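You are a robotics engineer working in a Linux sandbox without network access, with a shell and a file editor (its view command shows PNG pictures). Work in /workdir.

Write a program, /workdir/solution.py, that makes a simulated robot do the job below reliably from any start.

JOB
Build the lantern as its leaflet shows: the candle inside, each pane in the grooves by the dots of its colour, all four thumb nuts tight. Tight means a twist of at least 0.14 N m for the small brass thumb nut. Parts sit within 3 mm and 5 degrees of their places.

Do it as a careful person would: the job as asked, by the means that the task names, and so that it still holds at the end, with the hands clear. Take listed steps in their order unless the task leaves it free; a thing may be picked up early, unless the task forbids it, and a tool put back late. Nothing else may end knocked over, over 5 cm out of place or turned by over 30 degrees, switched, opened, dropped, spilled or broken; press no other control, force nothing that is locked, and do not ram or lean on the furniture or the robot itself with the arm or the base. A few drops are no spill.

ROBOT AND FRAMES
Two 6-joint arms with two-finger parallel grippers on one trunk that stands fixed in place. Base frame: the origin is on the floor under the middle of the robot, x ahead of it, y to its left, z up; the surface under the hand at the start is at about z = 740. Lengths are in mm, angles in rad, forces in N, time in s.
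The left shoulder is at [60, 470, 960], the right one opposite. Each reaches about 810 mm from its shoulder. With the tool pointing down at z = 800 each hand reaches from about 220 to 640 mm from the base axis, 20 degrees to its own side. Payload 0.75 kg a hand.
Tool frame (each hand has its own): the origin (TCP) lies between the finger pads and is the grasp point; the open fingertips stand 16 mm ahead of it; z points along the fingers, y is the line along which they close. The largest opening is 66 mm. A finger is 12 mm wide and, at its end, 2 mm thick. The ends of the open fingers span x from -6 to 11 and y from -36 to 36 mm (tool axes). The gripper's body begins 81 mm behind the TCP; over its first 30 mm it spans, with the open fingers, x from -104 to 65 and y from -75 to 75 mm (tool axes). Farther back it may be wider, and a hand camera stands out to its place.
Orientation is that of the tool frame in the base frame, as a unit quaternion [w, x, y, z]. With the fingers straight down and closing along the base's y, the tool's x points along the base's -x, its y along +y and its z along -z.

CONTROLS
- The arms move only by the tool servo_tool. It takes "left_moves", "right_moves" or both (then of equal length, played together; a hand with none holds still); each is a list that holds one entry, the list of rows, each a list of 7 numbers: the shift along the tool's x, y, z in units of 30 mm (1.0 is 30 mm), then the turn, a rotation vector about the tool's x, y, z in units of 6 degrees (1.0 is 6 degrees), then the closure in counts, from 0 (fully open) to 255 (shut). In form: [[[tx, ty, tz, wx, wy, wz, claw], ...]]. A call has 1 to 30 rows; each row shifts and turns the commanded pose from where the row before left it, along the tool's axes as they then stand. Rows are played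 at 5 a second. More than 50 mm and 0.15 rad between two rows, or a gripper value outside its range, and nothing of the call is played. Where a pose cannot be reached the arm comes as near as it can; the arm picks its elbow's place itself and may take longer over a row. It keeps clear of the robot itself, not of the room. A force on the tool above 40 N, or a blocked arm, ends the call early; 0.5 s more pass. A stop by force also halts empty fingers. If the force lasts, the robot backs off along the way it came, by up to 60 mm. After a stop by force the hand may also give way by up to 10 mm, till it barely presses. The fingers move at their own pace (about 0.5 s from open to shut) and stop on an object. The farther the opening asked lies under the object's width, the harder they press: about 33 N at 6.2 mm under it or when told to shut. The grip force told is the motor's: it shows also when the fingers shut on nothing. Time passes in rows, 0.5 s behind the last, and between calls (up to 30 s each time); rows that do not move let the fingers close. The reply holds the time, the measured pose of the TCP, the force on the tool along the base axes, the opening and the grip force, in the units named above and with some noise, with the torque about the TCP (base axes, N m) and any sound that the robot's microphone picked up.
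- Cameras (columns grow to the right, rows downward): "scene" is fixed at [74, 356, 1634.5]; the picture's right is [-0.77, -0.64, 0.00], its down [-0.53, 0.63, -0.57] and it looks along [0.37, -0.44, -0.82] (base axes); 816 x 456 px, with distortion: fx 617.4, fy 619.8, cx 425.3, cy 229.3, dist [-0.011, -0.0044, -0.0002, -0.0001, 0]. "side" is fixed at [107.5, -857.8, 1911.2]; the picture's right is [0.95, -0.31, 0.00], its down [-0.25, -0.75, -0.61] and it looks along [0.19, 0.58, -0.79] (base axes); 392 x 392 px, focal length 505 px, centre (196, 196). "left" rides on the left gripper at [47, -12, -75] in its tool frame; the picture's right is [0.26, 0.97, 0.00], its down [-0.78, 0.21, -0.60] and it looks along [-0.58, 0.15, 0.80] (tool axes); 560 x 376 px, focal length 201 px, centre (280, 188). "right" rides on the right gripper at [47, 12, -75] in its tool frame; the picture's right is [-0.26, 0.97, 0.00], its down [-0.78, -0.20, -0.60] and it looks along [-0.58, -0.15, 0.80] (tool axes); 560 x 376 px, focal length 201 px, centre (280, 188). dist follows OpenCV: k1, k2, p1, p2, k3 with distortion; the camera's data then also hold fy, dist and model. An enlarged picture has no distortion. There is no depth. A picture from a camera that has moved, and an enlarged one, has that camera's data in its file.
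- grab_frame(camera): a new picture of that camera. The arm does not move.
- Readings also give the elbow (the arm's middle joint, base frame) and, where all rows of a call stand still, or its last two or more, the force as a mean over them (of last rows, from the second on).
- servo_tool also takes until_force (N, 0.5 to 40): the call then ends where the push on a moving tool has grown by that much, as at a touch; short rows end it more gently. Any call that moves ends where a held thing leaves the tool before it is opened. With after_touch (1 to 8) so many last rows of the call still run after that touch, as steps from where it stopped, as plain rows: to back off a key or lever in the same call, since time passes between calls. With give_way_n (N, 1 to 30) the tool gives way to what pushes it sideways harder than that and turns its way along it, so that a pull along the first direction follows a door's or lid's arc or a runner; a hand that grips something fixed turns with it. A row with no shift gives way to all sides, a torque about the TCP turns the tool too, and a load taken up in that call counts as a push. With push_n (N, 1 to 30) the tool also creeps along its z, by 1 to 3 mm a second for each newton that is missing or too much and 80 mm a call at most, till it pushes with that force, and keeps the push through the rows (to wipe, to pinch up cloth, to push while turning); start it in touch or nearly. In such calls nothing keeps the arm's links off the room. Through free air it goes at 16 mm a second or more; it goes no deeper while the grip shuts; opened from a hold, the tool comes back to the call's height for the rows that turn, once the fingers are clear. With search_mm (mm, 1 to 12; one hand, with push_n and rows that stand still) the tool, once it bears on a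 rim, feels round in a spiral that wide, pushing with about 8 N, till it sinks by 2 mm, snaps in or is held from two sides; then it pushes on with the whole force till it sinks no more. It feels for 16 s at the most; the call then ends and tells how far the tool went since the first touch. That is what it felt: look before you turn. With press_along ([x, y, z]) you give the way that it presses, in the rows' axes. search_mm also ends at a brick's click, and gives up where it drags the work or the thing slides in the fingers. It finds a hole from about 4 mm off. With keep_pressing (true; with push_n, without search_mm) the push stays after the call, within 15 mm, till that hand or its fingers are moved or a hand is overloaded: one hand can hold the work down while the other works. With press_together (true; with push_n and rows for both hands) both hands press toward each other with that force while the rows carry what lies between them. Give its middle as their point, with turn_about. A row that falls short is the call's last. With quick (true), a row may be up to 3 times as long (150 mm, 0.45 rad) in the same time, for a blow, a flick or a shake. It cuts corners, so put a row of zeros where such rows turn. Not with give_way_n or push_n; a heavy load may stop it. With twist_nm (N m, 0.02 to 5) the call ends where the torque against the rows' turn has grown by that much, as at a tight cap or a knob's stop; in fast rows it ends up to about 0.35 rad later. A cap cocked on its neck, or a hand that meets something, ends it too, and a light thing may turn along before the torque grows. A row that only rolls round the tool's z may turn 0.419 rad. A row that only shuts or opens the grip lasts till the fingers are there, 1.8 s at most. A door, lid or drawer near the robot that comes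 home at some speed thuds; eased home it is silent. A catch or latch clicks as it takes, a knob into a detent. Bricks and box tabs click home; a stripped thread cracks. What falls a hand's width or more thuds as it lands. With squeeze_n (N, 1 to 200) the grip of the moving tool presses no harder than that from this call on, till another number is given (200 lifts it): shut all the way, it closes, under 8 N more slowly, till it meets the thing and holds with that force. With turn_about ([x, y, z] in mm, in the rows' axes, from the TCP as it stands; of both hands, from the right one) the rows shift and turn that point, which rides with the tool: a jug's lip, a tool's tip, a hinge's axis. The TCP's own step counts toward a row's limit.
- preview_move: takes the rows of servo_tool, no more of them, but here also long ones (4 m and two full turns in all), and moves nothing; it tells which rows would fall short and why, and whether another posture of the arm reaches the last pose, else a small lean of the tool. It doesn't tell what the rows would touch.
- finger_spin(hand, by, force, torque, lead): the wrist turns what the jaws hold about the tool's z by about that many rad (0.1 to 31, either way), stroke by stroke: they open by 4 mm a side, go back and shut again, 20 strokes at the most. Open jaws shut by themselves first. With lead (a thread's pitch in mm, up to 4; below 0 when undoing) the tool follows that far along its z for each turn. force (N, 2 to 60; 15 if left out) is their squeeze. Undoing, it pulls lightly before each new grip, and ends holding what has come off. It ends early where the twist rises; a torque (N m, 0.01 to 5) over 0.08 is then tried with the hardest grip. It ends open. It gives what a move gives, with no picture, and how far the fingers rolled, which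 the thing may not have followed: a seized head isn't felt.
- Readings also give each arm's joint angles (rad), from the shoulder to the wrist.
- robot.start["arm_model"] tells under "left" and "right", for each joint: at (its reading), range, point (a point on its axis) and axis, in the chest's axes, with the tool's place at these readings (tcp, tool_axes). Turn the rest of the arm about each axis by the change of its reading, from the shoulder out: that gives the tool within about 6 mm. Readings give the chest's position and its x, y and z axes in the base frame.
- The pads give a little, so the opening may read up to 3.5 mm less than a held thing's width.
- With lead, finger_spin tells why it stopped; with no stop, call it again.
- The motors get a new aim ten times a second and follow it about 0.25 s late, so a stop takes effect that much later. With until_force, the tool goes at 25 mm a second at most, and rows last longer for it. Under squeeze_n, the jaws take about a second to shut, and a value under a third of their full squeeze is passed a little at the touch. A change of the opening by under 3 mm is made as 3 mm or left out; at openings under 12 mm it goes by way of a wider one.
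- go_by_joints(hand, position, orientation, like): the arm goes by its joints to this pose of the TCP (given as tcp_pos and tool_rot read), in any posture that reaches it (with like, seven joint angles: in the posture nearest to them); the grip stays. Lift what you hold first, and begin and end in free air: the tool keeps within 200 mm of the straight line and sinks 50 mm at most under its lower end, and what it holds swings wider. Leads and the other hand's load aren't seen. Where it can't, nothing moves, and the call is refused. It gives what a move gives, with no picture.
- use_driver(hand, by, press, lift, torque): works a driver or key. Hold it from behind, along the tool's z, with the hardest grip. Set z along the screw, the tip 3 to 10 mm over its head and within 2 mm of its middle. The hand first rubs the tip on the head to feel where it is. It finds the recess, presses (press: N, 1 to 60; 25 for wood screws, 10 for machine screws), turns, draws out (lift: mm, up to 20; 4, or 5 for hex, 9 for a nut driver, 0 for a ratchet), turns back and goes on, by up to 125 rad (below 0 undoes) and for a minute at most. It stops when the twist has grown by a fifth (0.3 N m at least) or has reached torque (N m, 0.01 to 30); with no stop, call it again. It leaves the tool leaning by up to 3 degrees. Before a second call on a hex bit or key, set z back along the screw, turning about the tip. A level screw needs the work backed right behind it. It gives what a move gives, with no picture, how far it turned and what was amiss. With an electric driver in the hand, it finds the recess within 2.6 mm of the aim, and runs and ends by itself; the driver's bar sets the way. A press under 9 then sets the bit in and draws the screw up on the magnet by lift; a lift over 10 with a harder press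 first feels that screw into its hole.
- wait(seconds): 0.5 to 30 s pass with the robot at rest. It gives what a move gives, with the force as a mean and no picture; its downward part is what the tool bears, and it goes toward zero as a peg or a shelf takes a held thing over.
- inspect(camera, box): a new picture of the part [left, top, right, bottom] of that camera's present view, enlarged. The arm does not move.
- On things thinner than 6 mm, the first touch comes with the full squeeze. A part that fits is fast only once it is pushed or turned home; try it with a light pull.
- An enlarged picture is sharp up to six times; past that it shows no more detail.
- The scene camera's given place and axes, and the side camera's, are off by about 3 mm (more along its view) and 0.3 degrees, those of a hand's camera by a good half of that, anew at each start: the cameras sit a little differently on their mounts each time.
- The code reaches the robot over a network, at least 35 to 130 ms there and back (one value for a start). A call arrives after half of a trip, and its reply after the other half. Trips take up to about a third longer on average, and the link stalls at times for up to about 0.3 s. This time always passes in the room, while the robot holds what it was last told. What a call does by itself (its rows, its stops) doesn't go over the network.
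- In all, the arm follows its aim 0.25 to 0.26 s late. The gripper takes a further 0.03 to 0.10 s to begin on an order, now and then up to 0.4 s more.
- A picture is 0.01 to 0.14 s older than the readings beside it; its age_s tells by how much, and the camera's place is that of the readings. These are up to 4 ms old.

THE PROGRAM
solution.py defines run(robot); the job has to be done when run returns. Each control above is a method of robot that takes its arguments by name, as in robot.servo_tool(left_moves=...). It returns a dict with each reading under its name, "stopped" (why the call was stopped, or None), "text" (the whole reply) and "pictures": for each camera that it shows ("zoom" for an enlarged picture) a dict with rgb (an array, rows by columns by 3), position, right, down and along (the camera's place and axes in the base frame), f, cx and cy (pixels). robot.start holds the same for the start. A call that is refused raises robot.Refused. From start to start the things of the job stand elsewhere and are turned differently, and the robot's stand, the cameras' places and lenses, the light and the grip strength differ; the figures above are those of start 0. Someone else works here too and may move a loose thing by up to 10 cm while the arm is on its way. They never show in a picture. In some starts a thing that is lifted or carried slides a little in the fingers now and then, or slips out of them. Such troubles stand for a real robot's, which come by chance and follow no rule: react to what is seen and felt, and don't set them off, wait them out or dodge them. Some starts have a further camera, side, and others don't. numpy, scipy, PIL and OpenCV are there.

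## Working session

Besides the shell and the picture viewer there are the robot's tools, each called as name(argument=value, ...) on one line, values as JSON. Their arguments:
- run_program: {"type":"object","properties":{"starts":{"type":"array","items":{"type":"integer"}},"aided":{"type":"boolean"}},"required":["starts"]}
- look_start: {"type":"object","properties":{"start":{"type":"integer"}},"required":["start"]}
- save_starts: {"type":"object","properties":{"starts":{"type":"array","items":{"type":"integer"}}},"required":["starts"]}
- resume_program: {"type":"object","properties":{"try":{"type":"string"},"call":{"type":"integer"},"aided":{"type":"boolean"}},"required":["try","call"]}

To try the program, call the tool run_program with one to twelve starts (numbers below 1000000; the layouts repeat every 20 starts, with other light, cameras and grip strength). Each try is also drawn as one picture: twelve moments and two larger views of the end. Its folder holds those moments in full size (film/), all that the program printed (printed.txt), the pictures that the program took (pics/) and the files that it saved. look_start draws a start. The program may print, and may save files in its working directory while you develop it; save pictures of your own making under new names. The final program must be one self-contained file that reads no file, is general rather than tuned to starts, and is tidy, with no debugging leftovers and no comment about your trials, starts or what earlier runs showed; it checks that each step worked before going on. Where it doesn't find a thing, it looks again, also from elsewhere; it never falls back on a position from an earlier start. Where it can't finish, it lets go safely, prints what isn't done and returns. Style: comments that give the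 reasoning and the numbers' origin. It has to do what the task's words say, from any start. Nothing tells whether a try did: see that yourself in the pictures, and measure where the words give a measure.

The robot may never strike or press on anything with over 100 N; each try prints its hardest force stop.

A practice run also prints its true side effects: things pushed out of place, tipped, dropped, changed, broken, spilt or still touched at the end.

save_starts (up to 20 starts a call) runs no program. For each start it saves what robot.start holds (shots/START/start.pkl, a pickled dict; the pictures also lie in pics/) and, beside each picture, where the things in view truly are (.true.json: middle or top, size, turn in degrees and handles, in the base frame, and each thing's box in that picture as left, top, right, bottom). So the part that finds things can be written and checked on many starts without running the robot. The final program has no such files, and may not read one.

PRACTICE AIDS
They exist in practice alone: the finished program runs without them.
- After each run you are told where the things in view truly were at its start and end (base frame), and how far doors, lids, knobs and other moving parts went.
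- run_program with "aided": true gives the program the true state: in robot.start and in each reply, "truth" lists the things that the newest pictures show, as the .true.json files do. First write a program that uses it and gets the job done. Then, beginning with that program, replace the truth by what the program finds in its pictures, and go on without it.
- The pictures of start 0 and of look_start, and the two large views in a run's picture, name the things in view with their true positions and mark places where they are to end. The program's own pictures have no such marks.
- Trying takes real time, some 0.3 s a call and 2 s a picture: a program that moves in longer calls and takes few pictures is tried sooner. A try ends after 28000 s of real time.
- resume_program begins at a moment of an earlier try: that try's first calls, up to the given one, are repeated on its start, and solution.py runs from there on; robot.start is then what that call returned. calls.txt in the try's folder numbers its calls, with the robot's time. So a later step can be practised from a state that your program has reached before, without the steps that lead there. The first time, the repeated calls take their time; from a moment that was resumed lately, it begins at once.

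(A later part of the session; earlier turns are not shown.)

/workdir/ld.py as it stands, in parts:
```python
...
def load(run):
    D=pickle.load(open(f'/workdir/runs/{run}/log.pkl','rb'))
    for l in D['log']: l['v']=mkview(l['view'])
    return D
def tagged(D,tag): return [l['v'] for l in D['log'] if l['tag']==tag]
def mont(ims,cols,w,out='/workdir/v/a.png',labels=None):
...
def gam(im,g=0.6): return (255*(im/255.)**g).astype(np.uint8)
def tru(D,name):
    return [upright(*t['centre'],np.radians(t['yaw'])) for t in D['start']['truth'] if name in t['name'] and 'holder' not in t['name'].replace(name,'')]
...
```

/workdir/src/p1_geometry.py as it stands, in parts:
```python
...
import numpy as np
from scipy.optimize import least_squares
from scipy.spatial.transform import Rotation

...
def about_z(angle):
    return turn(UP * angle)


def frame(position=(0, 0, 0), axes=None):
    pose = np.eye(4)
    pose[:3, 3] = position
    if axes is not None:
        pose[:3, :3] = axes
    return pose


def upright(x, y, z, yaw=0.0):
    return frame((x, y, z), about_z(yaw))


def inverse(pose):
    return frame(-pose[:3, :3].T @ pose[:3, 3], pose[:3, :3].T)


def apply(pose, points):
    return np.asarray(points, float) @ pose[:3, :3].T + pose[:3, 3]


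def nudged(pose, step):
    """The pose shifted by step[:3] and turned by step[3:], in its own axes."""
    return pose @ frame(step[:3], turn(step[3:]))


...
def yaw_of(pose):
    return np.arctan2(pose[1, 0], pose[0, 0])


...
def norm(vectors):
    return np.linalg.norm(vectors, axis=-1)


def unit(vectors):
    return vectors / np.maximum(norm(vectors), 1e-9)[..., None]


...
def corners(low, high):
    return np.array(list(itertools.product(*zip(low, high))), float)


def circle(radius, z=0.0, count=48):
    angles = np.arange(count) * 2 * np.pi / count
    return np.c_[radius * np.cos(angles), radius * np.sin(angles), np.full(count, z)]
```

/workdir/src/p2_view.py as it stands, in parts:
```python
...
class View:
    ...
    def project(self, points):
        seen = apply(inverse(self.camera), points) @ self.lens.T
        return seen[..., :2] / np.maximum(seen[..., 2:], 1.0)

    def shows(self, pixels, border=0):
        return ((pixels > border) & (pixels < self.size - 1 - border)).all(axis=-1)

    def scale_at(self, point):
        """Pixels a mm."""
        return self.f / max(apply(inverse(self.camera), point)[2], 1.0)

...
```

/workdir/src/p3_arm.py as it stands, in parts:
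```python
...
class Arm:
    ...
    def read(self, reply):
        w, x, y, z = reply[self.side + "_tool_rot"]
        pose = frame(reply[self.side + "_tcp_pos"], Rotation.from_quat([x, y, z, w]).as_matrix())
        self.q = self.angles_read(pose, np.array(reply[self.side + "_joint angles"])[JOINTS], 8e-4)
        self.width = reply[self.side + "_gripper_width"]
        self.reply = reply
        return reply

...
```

View /workdir/v/a.png

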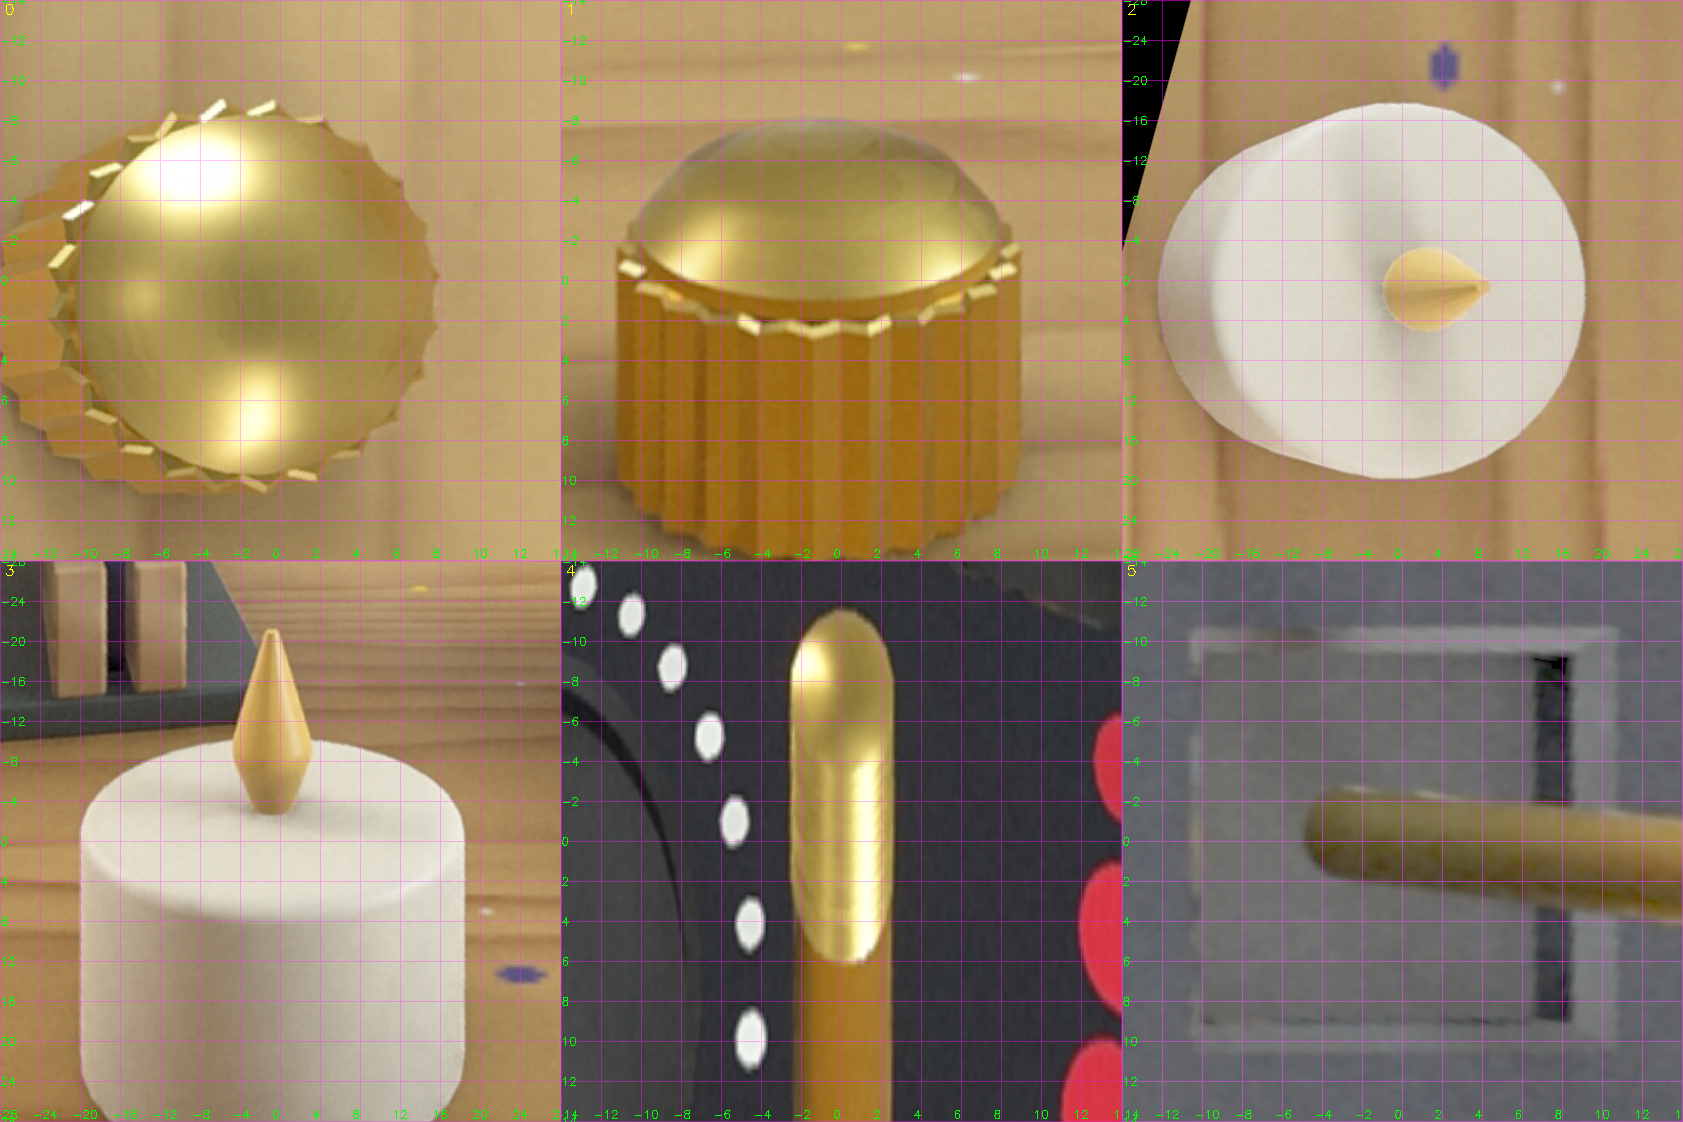

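```bash
cd /workdir
python3 - <<'E'
p='src/p1_geometry.py'; s=open(p).read()
s=s.replace("from scipy.spatial.transform","from scipy.spatial import ConvexHull\nfrom scipy.spatial.transform")
s=s.rstrip()+'''


def turned_shape(*rings):
    """Points on a round body from its (radius, height) pairs."""
    return np.vstack([circle(radius, z, 32) for radius, z in rings])


class Solid:
    """A convex body: the planes of its faces, and points along its edges."""

    def __init__(self, points):
        hull = ConvexHull(points)
        self.planes = np.unique(hull.equations.round(4), axis=0)
        edges = {tuple(sorted(pair)) for face in hull.simplices for pair in itertools.combinations(face, 2)}
        self.points = np.unique(np.vstack([
            np.linspace(points[a], points[b], int(norm(points[a] - points[b]) / 7) + 2)
            for a, b in edges]).round(1), axis=0)
        self.middle = self.points.mean(axis=0)
        self.radius = norm(self.points - self.middle).max()

    def distance(self, points):
        """Never more than the true distance; below zero inside."""
        return (points @ self.planes[:, :3].T + self.planes[:, 3]).max(axis=-1)

    def hides(self, eye, points, margin):
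        """Which of the points lie behind or in the body, seen from the eye."""
        start = self.planes[:, :3] @ eye + self.planes[:, 3] - margin
        rate = (points - eye) @ self.planes[:, :3].T + 1e-9
        enters = np.where(rate < 0, -start / rate, 0).max(axis=1)
        leaves = np.where(rate > 0, -start / rate, 1).min(axis=1)
        return np.maximum(enters, 0) < np.minimum(leaves, 1)


def gap_between(a, pose_a, b, pose_b):
    """The clearance between two solids; where it is wide, only a lower bound."""
    rough = norm(apply(pose_a, a.middle) - apply(pose_b, b.middle)) - a.radius - b.radius
    if rough > 25:
        return rough
    relative = inverse(pose_b) @ pose_a
    return min(b.distance(apply(relative, a.points)).min(),
               a.distance(apply(inverse(relative), b.points)).min())


'''
open(p,'w').write(s)

p='src/p1b_kit.py'; s=open(p).read()
s=s.rstrip()+'''


def mandala_dots():
    """The roof's mandala: eight times the same dots, given by distance, angle and radius."""
    sector = [(23.6, 0, 5.0), (36.2, 0, 2.2), (41.6, 0, 3.0), (47.2, 0, 2.1), (38.0, 0.5, 6.3)]
    return [(*(about_z((k + part) * np.pi / 4) @ (out, 0, 0))[:2], radius, 1)
            for k in range(8) for out, part, radius in sector]


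ROOF_DOTS = np.array(mandala_dots())

# Each shape stands on the origin of its own frame.
POST_LENGTH, PANE_HEIGHT, ROOF_PLATE = 108.0, 103.0, 10.0
POST = np.vstack([corners((-9, -9, 2.5), (9, 9, 105.5)), corners((-8.3, -8.3, 0), (8.3, 8.3, POST_LENGTH))])
PANE = np.vstack([corners((-41, -1.5, 2.5), (41, 1.5, 100.5)), corners((-39.5, -1.2, 0), (39.5, 1.2, PANE_HEIGHT))])
NUT = turned_shape((9.8, 0), (9.8, 10.7), (7.5, 13.3), (4.5, 15.2), (1, 16))
CANDLE = turned_shape((19, 0), (19, 22.3), (18.3, 23))


# ----------------------------------------------------------------------------
# The gripper, in the tool's frame, as seen by the other hand's camera
# ----------------------------------------------------------------------------

FINGER = Solid(np.vstack([corners((-6, 0, 16), (9, 2, 16)), corners((-29, 3, -45), (30, 29, -45)),
                          corners((-22, 3, -73), (22, 29, -73))]))
PALM = [Solid(corners(low, high)) for low, high in (
    ((-25, -78, -97), (25, 78, -73)),       # rail
    ((20, -26, -93), (66, 26, -70)),        # camera
    ((-120, -32, -140), (30, 32, -96)),     # motor and rear bracket
    ((-45, -45, -240), (45, 45, -140)))]    # wrist
MIRRORED = np.diag([1.0, -1, 1, 1])


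def fingers_at(tool, opening):
    return [(FINGER, tool @ side @ frame((0, opening / 2, 0))) for side in (np.eye(4), MIRRORED)]


'''
open(p,'w').write(s)

p='src/p2_view.py'; s=open(p).read()
s=s.replace('''    def scale_at(''','''    def sees(self, points, others=()):
        """Which points are in the picture and hidden by neither the fingers nor the other solids."""
        seen = self.shows(self.project(points), 4)
        for solid, pose in [*(fingers_at(self.tool, self.width) if self.side else ()), *others]:
            back = inverse(pose)
            seen &= ~solid.hides(apply(back, self.camera[:3, 3]), apply(back, points), 1.0)
        return seen

    def scale_at(''')
s=s.rstrip()+'''


def outline(view, pose, shape, others, count=160):
    """Visible points along a convex part's outline, in its own frame, and their normals in the picture."""
    pixels = view.project(apply(pose, shape))
    first = cv2.convexHull(pixels.astype(np.float32), returnPoints=False)[:, 0]
    second = np.roll(first, -1)
    sides = pixels[second] - pixels[first]
    ends = np.r_[0, np.cumsum(norm(sides))]
    side, share = np.divmod(np.interp((np.arange(count) + 0.5) / count * ends[-1], ends, range(len(ends))), 1)
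    side = side.astype(int)
    points = shape[first[side]] + share[:, None] * (shape[second[side]] - shape[first[side]])
    seen = view.sees(apply(pose, points), others)
    return points[seen], (unit(sides[side])[:, ::-1] * (1, -1))[seen]


def edge_maps(view):
    """For 12 directions, how clearly the colour changes along it at each pixel.

    A value of 1 is a few times the picture's own grain and wood texture.
    """
    image = cv2.GaussianBlur(np.sqrt(view.rgb.astype(np.float32)), (0, 0), 1.2)
    dx, dy = cv2.Sobel(image, -1, 1, 0), cv2.Sobel(image, -1, 0, 1)
    xx, xy, yy = (dx * dx).sum(axis=2), (dx * dy).sum(axis=2), (dy * dy).sum(axis=2)
    grain = 3 * np.sqrt(np.median(xx + yy)) + 0.2
    angles = np.arange(12) * np.pi / 12
    along = np.array([np.sqrt(np.maximum(c * c * xx + 2 * c * s * xy + s * s * yy, 0))
                      for c, s in zip(np.cos(angles), np.sin(angles))], np.float32)
    return np.maximum(along - np.roll(along, 6, axis=0), 0) / np.float32(grain)


def direction_of(normals):
    return np.round(np.arctan2(normals[:, 1], normals[:, 0]) * 12 / np.pi).astype(int) % 12


def fit_outline(view, pose, shape, spread, pivot=None, others=()):
    """Fit a part's outline to the picture's edges: (pose, share of the outline that was found).

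    spread tells how far the pose may be off, as shifts and turns in the axes
    of the pivot, which is the part's own frame if left out. A random search
    that narrows in three rounds comes first, then least squares.
    """
    pivot = pose if pivot is None else pivot
    held, spread, maps = inverse(pivot) @ pose, np.maximum(spread, 1e-6), edge_maps(view)
    scale, chance = view.scale_at(apply(pose, shape.mean(axis=0))), np.random.default_rng(0)
    best = np.zeros((1, 6))
    for count, wide, blur in ((8000, 1, 0.8), (3000, 0.25, 0.45), (2000, 0.08, 0.25)):
        points, normals = outline(view, nudged(pivot, best[0]) @ held, shape, others)
        if len(points) < 25:
            return pose, 0.0
        soft = np.array([cv2.GaussianBlur(m / (m + 1), (0, 0), max(blur * scale, 0.7)) for m in maps])
        soft[:, [0, -1]] = soft[:, :, [0, -1]] = 0
        steps = best[np.arange(count) % len(best)] + chance.normal(size=(count, 6)) * spread * wide
        moved = apply(held, points) @ Rotation.from_rotvec(steps[:, 3:]).inv().as_matrix() + steps[:, None, :3]
        pixels = np.clip(view.project(apply(pivot, moved)).round(), 0, view.size - 1).astype(int)
        score = soft[direction_of(normals), pixels[..., 1], pixels[..., 0]].mean(axis=1)
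        best = steps[np.argsort(-score * (1 - 0.01 * norm(steps / spread) ** 2))[:40]]
    step = best[0]
    for reach in (0.8, 0.5, 0.3):
        points, normals = outline(view, nudged(pivot, step) @ held, shape, others)
        if len(points) < 25:
            return pose, 0.0
        pixels = view.project(apply(nudged(pivot, step) @ held, points))
        offsets = np.linspace(-1, 1, 21) * max(reach * scale, 2)
        across = pixels[:, None] + normals[:, None] * offsets[:, None]
        layers = np.broadcast_to(direction_of(normals)[:, None], across.shape[:2])
        profile = ndimage.map_coordinates(maps, [layers, across[..., 1], across[..., 0]], order=1)
        top = profile.argmax(axis=1)
        strength = profile.max(axis=1) * (top % 20 > 0)
        edges, weight = pixels + normals * offsets[top, None], np.sqrt(strength / (strength + 1))

        def misses(trial):
            off = ((view.project(apply(nudged(pivot, trial) @ held, points)) - edges) * normals).sum(axis=1)
            return np.r_[off * weight, trial / spread]

        fit = least_squares(misses, step, loss="soft_l1", x_scale=spread)
        step = fit.x
    found = (abs(fit.fun[:-6]) < max(0.25 * scale, 1) * weight) & (strength > 0.4)
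    return nudged(pivot, step) @ held, found.mean()


'''
open(p,'w').write(s)
p='src/p1_geometry.py'; s=open(p).read()
s=s.replace("from scipy.optimize","from scipy import ndimage\nfrom scipy.optimize"); open(p,'w').write(s)
E
cat >> ld.py <<'E'
def show_fit(v,P,shape,others=(),z=1,im=None,col=(255,0,255)):
    im=gam(v.rgb).copy() if im is None else im
    pts,_=outline(v,P,shape,others)
    for p in v.project(apply(P,pts)): cv2.circle(im,tuple((p*16).round().astype(int)),14,col,-1,cv2.LINE_AA,4)
    return im
E
python3 - <<'E'
from ld import *
import time
D=load('009_start5')
W=D['stands'][0]@inverse(upright(456,-96,762,np.radians(19)))
rng=np.random.default_rng(1); ims=[]
slab=[(Solid(corners((0,-900,700),(900,900,766))),np.eye(4))]
for tag,name,shape,z,spread,oth in (('post','post',POST,746,[5,5,.7,0,0,.15],slab),('nut','nut',NUT,740,[5,5,.7,0,0,0],()),('candle','candle',CANDLE,740,[5,5,.7,0,0,0],()),('pane','yellow',PANE,746,[5,5,.7,0,0,.1],slab)):
    P=W@tru(D,name)[0]; P[2,3]=z
    for i,v in enumerate(tagged(D,tag)):
        out=[]
        for k in range(5):
            G=nudged(P,rng.normal(size=6)*spread*[1,1,0,1,1,1]); t=time.time()
            F,q=fit_outline(v,G,shape,np.array(spread),others=oth); d=inverse(P)@F
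            out.append([*d[:3,3],np.degrees(yaw_of(d)),q])
        out=np.array(out); print(tag,i,np.median(out,0),np.ptp(out,axis=0),round(time.time()-t,2))
        if tag!='post' or i%2: ims.append(show_fit(v,F,shape,oth))
for v in tagged(D,'fingers')[1::2]:
    im=gam(v.rgb).copy()
    for s,p in fingers_at(v.tool,v.width):
        for x in v.project(apply(p,s.points)): cv2.circle(im,tuple(x.round().astype(int)),1,(255,0,255),-1)
    ims.append(im)
mont(ims,4,420)
E
```

```text
post 0 [ 0.16 -0.59 -2.08 -0.84  0.67] [18.23  3.28  3.99  4.17  0.05] 0.18
post 1 [ 0.07 -0.67 -2.15 -0.43  0.71] [0.   0.01 0.03 0.04 0.01] 0.18
post 2 [-0.26 -1.46 -1.48 -0.22  0.75] [0.   0.   0.02 0.02 0.  ] 0.18
post 3 [-0.29 -1.47 -1.34 -0.23  0.75] [0.01 0.01 0.08 0.03 0.03] 0.2
post 4 [-0.49 -1.32 -0.86  0.03  0.83] [6.74 0.15 0.88 1.45 0.22] 0.22
post 5 [-0.51 -1.3  -0.9  -0.1   0.82] [0.01 0.01 0.02 0.06 0.01] 0.19
post 6 [-0.18  0.22 -1.08 -0.85  0.82] [0.92 6.85 0.95 4.42 0.02] 0.16
post 7 [-0.73 -2.17 -0.42 -0.99  0.88] [0.84 5.9  0.68 3.73 0.05] 0.2
nut 0 [ 1.43 -1.01  0.14  0.    0.77] [0.02 0.01 0.06 0.   0.03] 0.29
nut 1 [ 3.95 -2.15  0.89 -0.    0.81] [0.04 0.01 0.03 0.   0.02] 0.27
candle 0 [ 1.   -0.2   0.64 -0.    1.  ] [0.   0.   0.01 0.   0.  ] 0.19
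candle 1 [0.96 0.37 1.27 0.   0.94] [0.   0.02 0.01 0.   0.  ] 0.19
pane 0 [ 0.8   0.22 -0.26  0.19  0.88] [0.   0.03 0.02 0.03 0.01] 0.16
pane 1 [4.27 0.1  0.19 0.04 0.81] [1.65 0.31 0.41 0.09 0.04] 0.17
```

View /workdir/v/a.png

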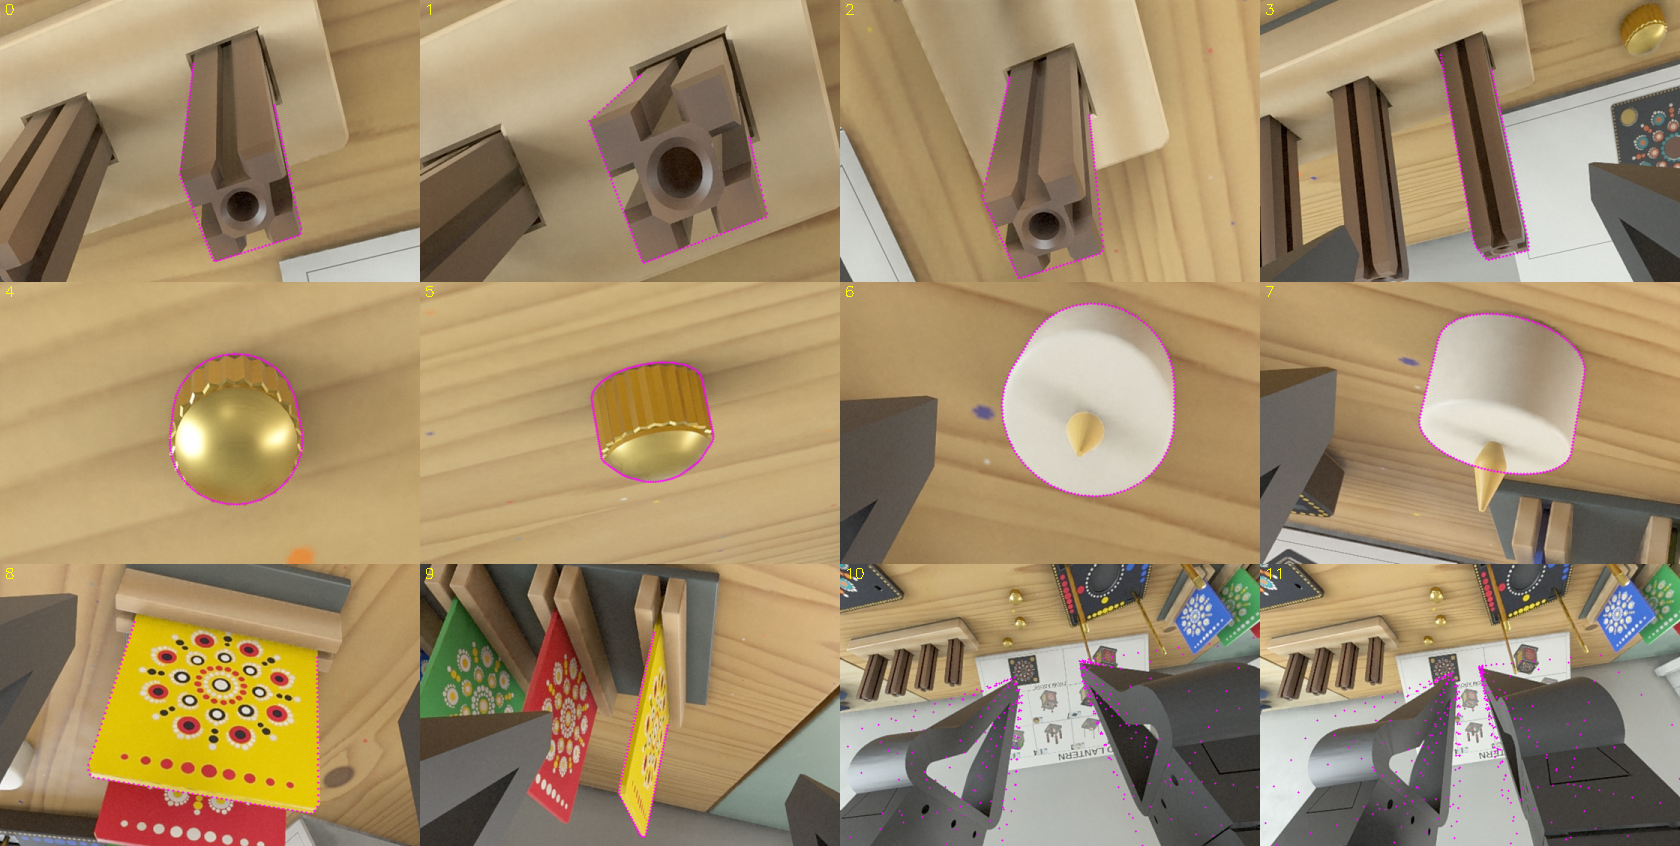

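```bash
cd /workdir && python3 - <<'E'
from ld import *
def sample(v,pts):
    p=v.project(pts); ok=v.shows(p,2)&(p[:,1]<165)
    if ok.sum()<3: return None
    p=p[ok].round().astype(int); return np.median(v.rgb[p[:,1],p[:,0]],0)
import json
for n in range(0,20):
    S=pickle.load(open(f'shots/{n}/start.pkl','rb'))
    out=[]
    for cam in ('right','left'):
        im=S['pictures'][cam]['rgb'].astype(float)
        r,g,b=np.moveaxis(im[:170],-1,0)
        wood=(r>g*1.15)&(g>b*1.4)&(r>110)
        w=np.median(im[:170][wood],0)
        fing=np.median(im[300:360,20:60].reshape(-1,3),0)
        hi=im[(im.min(2)>0.7*im.max(2))&(im.max(2)>120)]
        out.append(f"wood {w.astype(int)} {w[0]/w[1]:.2f} {w[2]/w[1]:.2f} grey {np.median(hi,0).astype(int)}")
    print(n,*out)
D=load('009_start5')
v=tagged(D,'post')
for vv,pts in ((v[1],[(270,130),(320,130),(300,130),(250,240),(350,215),(355,260),(150,100),(500,300),(40,250)]),(v[7],[(300,200),(275,200),(290,200),(130,200),(220,250),(200,100)])):
    print([tuple(np.median(vv.rgb[y-2:y+3,x-2:x+3].reshape(-1,3),0).astype(int).tolist()) for x,y in pts])
for r in ('009_start5','008_start14','008_start16'):
    s=tagged(load(r),'survey'); print(r,'floor',np.median(s[0].rgb[:60,350:].reshape(-1,3),0),'wood',np.median(s[0].rgb[250:300,200:400].reshape(-1,3),0),np.median(s[5].rgb[100:300,100:200].reshape(-1,3),0))
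E
```

```text
0 wood [136 101  55] 1.35 0.54 grey [166 165 144] wood [196 147  84] 1.33 0.57 grey [191 201 188]
1 wood [137 102  57] 1.34 0.56 grey [161 157 134] wood [161 120  67] 1.34 0.56 grey [160 166 153]
2 wood [119  91  50] 1.31 0.55 grey [139 139 125] wood [140 106  59] 1.32 0.56 grey [143 147 138]
3 wood [145 101  53] 1.44 0.52 grey [163 154 140] wood [165 127  72] 1.30 0.57 grey [159 180 166]
4 wood [126  95  49] 1.33 0.52 grey [141 148 143] wood [162 118  64] 1.37 0.54 grey [168 177 161]
5 wood [142 108  60] 1.31 0.56 grey [168 170 150] wood [153 114  64] 1.34 0.56 grey [148 158 146]
6 wood [130  97  51] 1.34 0.53 grey [151 150 134] wood [143 106  58] 1.35 0.55 grey [150 156 143]
7 wood [145 110  63] 1.32 0.57 grey [159 159 148] wood [134 101  56] 1.33 0.55 grey [138 142 133]
8 wood [154 123  72] 1.25 0.59 grey [165 172 153] wood [156 117  63] 1.33 0.54 grey [152 160 144]
9 wood [133 101  56] 1.32 0.55 grey [156 157 139] wood [183 133  73] 1.38 0.55 grey [183 192 172]
10 wood [134  99  54] 1.35 0.55 grey [160 153 129] wood [151 111  62] 1.36 0.56 grey [157 159 148]
11 wood [130  96  51] 1.35 0.53 grey [158 156 131] wood [155 121  68] 1.28 0.56 grey [158 170 162]
12 wood [113  97  57] 1.16 0.59 grey [132 151 138] wood [134  97  54] 1.38 0.56 grey [147 145 135]
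13 wood [138  98  53] 1.41 0.54 grey [156 149 132] wood [146 107  59] 1.36 0.55 grey [148 151 140]
14 wood [133  97  52] 1.37 0.54 grey [166 161 144] wood [155 117  66] 1.32 0.56 grey [143 158 145]
15 wood [132  94  50] 1.40 0.53 grey [157 151 139] wood [157 116  64] 1.35 0.55 grey [163 165 152]
16 wood [140 102  55] 1.37 0.54 grey [165 162 139] wood [165 108  53] 1.53 0.49 grey [153 152 132]
17 wood [123  91  49] 1.35 0.54 grey [140 139 121] wood [142 105  58] 1.35 0.55 grey [146 148 138]
18 wood [147 108  61] 1.36 0.56 grey [162 158 139] wood [133 100  56] 1.33 0.56 grey [137 140 134]
19 wood [149 114  64] 1.31 0.56 grey [163 163 147] wood [166 123  66] 1.35 0.54 grey [157 167 148]
[(87, 64, 40), (82, 58, 37), (46, 34, 20), (67, 47, 34), (70, 53, 42), (66, 49, 38), (178, 154, 111), (102, 72, 39), (102, 71, 43)]
[(18, 9, 3), (60, 40, 25), (15, 8, 3), (10, 5, 1), (167, 130, 73), (125, 99, 62)]
009_start5 floor [72. 42. 15.] wood [189. 142.  81.] [179. 140.  79.]
008_start14 floor [91. 54. 22.] wood [203. 152.  86.] [174.5 132.   73. ]
008_start16 floor [77. 41. 14.] wood [186. 128.  68.] [141. 104.  55.]
```

```bash
cd /workdir && python3 - <<'E'
import pickle
for n in (0,5,14,16):
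    S=pickle.load(open(f'shots/{n}/start.pkl','rb'))
    import json,glob
    T={}
    for f in glob.glob(f'shots/{n}/**/*.true.json',recursive=True):
        j=json.load(open(f)); j=j if isinstance(j,list) else j.get('things',j)
        for t in j: T[(t['name'],tuple(t.get('centre',t.get('middle',[0]))))]=t
    for k,t in T.items():
        if any(w in k[0] for w in ('leaflet','holder','base')): print(n,{a:b for a,b in t.items() if a!='box'})
E
cat tab.py
```

```text
0 {'name': 'weighted lantern base', 'centre': [422.0, -77.0, 812.0], 'size': [132.0, 132.0, 144.0], 'yaw': 125.0, 'tilt': 0, 'foot_top_z': [740.0, 884.0]}
0 {'name': 'pane holder', 'centre': [469.0, 191.0, 753.0], 'size': [200.0, 100.0, 26.0], 'yaw': -93.0, 'tilt': 0, 'foot_top_z': [740.0, 766.0]}
5 {'name': 'weighted lantern base', 'centre': [456.0, -96.0, 812.0], 'size': [132.0, 132.0, 144.0], 'yaw': 19.0, 'tilt': 0, 'foot_top_z': [740.0, 884.0]}
5 {'name': 'pane holder', 'centre': [497.0, 149.0, 753.0], 'size': [200.0, 100.0, 26.0], 'yaw': -78.0, 'tilt': 0, 'foot_top_z': [740.0, 766.0]}
14 {'name': 'weighted lantern base', 'centre': [494.0, -14.0, 812.0], 'size': [132.0, 132.0, 144.0], 'yaw': -92.0, 'tilt': 0, 'foot_top_z': [740.0, 884.0]}
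16 {'name': 'weighted lantern base', 'centre': [476.0, -162.0, 812.0], 'size': [132.0, 132.0, 144.0], 'yaw': -94.0, 'tilt': 0, 'foot_top_z': [740.0, 884.0]}
import pickle, json, numpy as np, cv2
ims=[]
for s in range(20):
    d=pickle.load(open(f'shots/{s}/start.pkl','rb'))
    th={}
    for c in d['pictures']:
        for t in json.load(open(f'shots/{s}/pics/000_{c}.true.json'))['things']:
            th[(t['name'],tuple(t['centre']))]=t
    print('---',s, 'L',d['left_tcp_pos'],'R',d['right_tcp_pos'],'cam',d['pictures']['scene']['position'],d['pictures']['scene']['rgb'].shape,d['pictures']['scene']['f'],d['pictures']['left']['rgb'].shape, d['pictures']['left']['f'],d['pictures']['right']['f'],d['chest position'], d['arm_model']['left']['point'][1], list(d['pictures']))
    print('; '.join(f"{k[0].replace('small brass thumb ','').replace('grooved ','').replace('weighted lantern ','')} {[int(x) for x in t['centre']]} {t['yaw']:.0f}" + (f" {t['size']}" if ('base' in k[0] or 'holder' in k[0]) else '') for k,t in sorted(th.items())))
    im=cv2.resize(d['pictures']['scene']['rgb'][:,:,::-1],(816,456)).copy()
    cv2.putText(im,str(s),(10,30),0,1,(0,0,255),2)
    ims.append(im)
for k in range(0,20,4):
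    cv2.imwrite(f'v/m{k}.png',np.vstack([np.hstack(ims[k:k+2]),np.hstack(ims[k+2:k+4])]))
```

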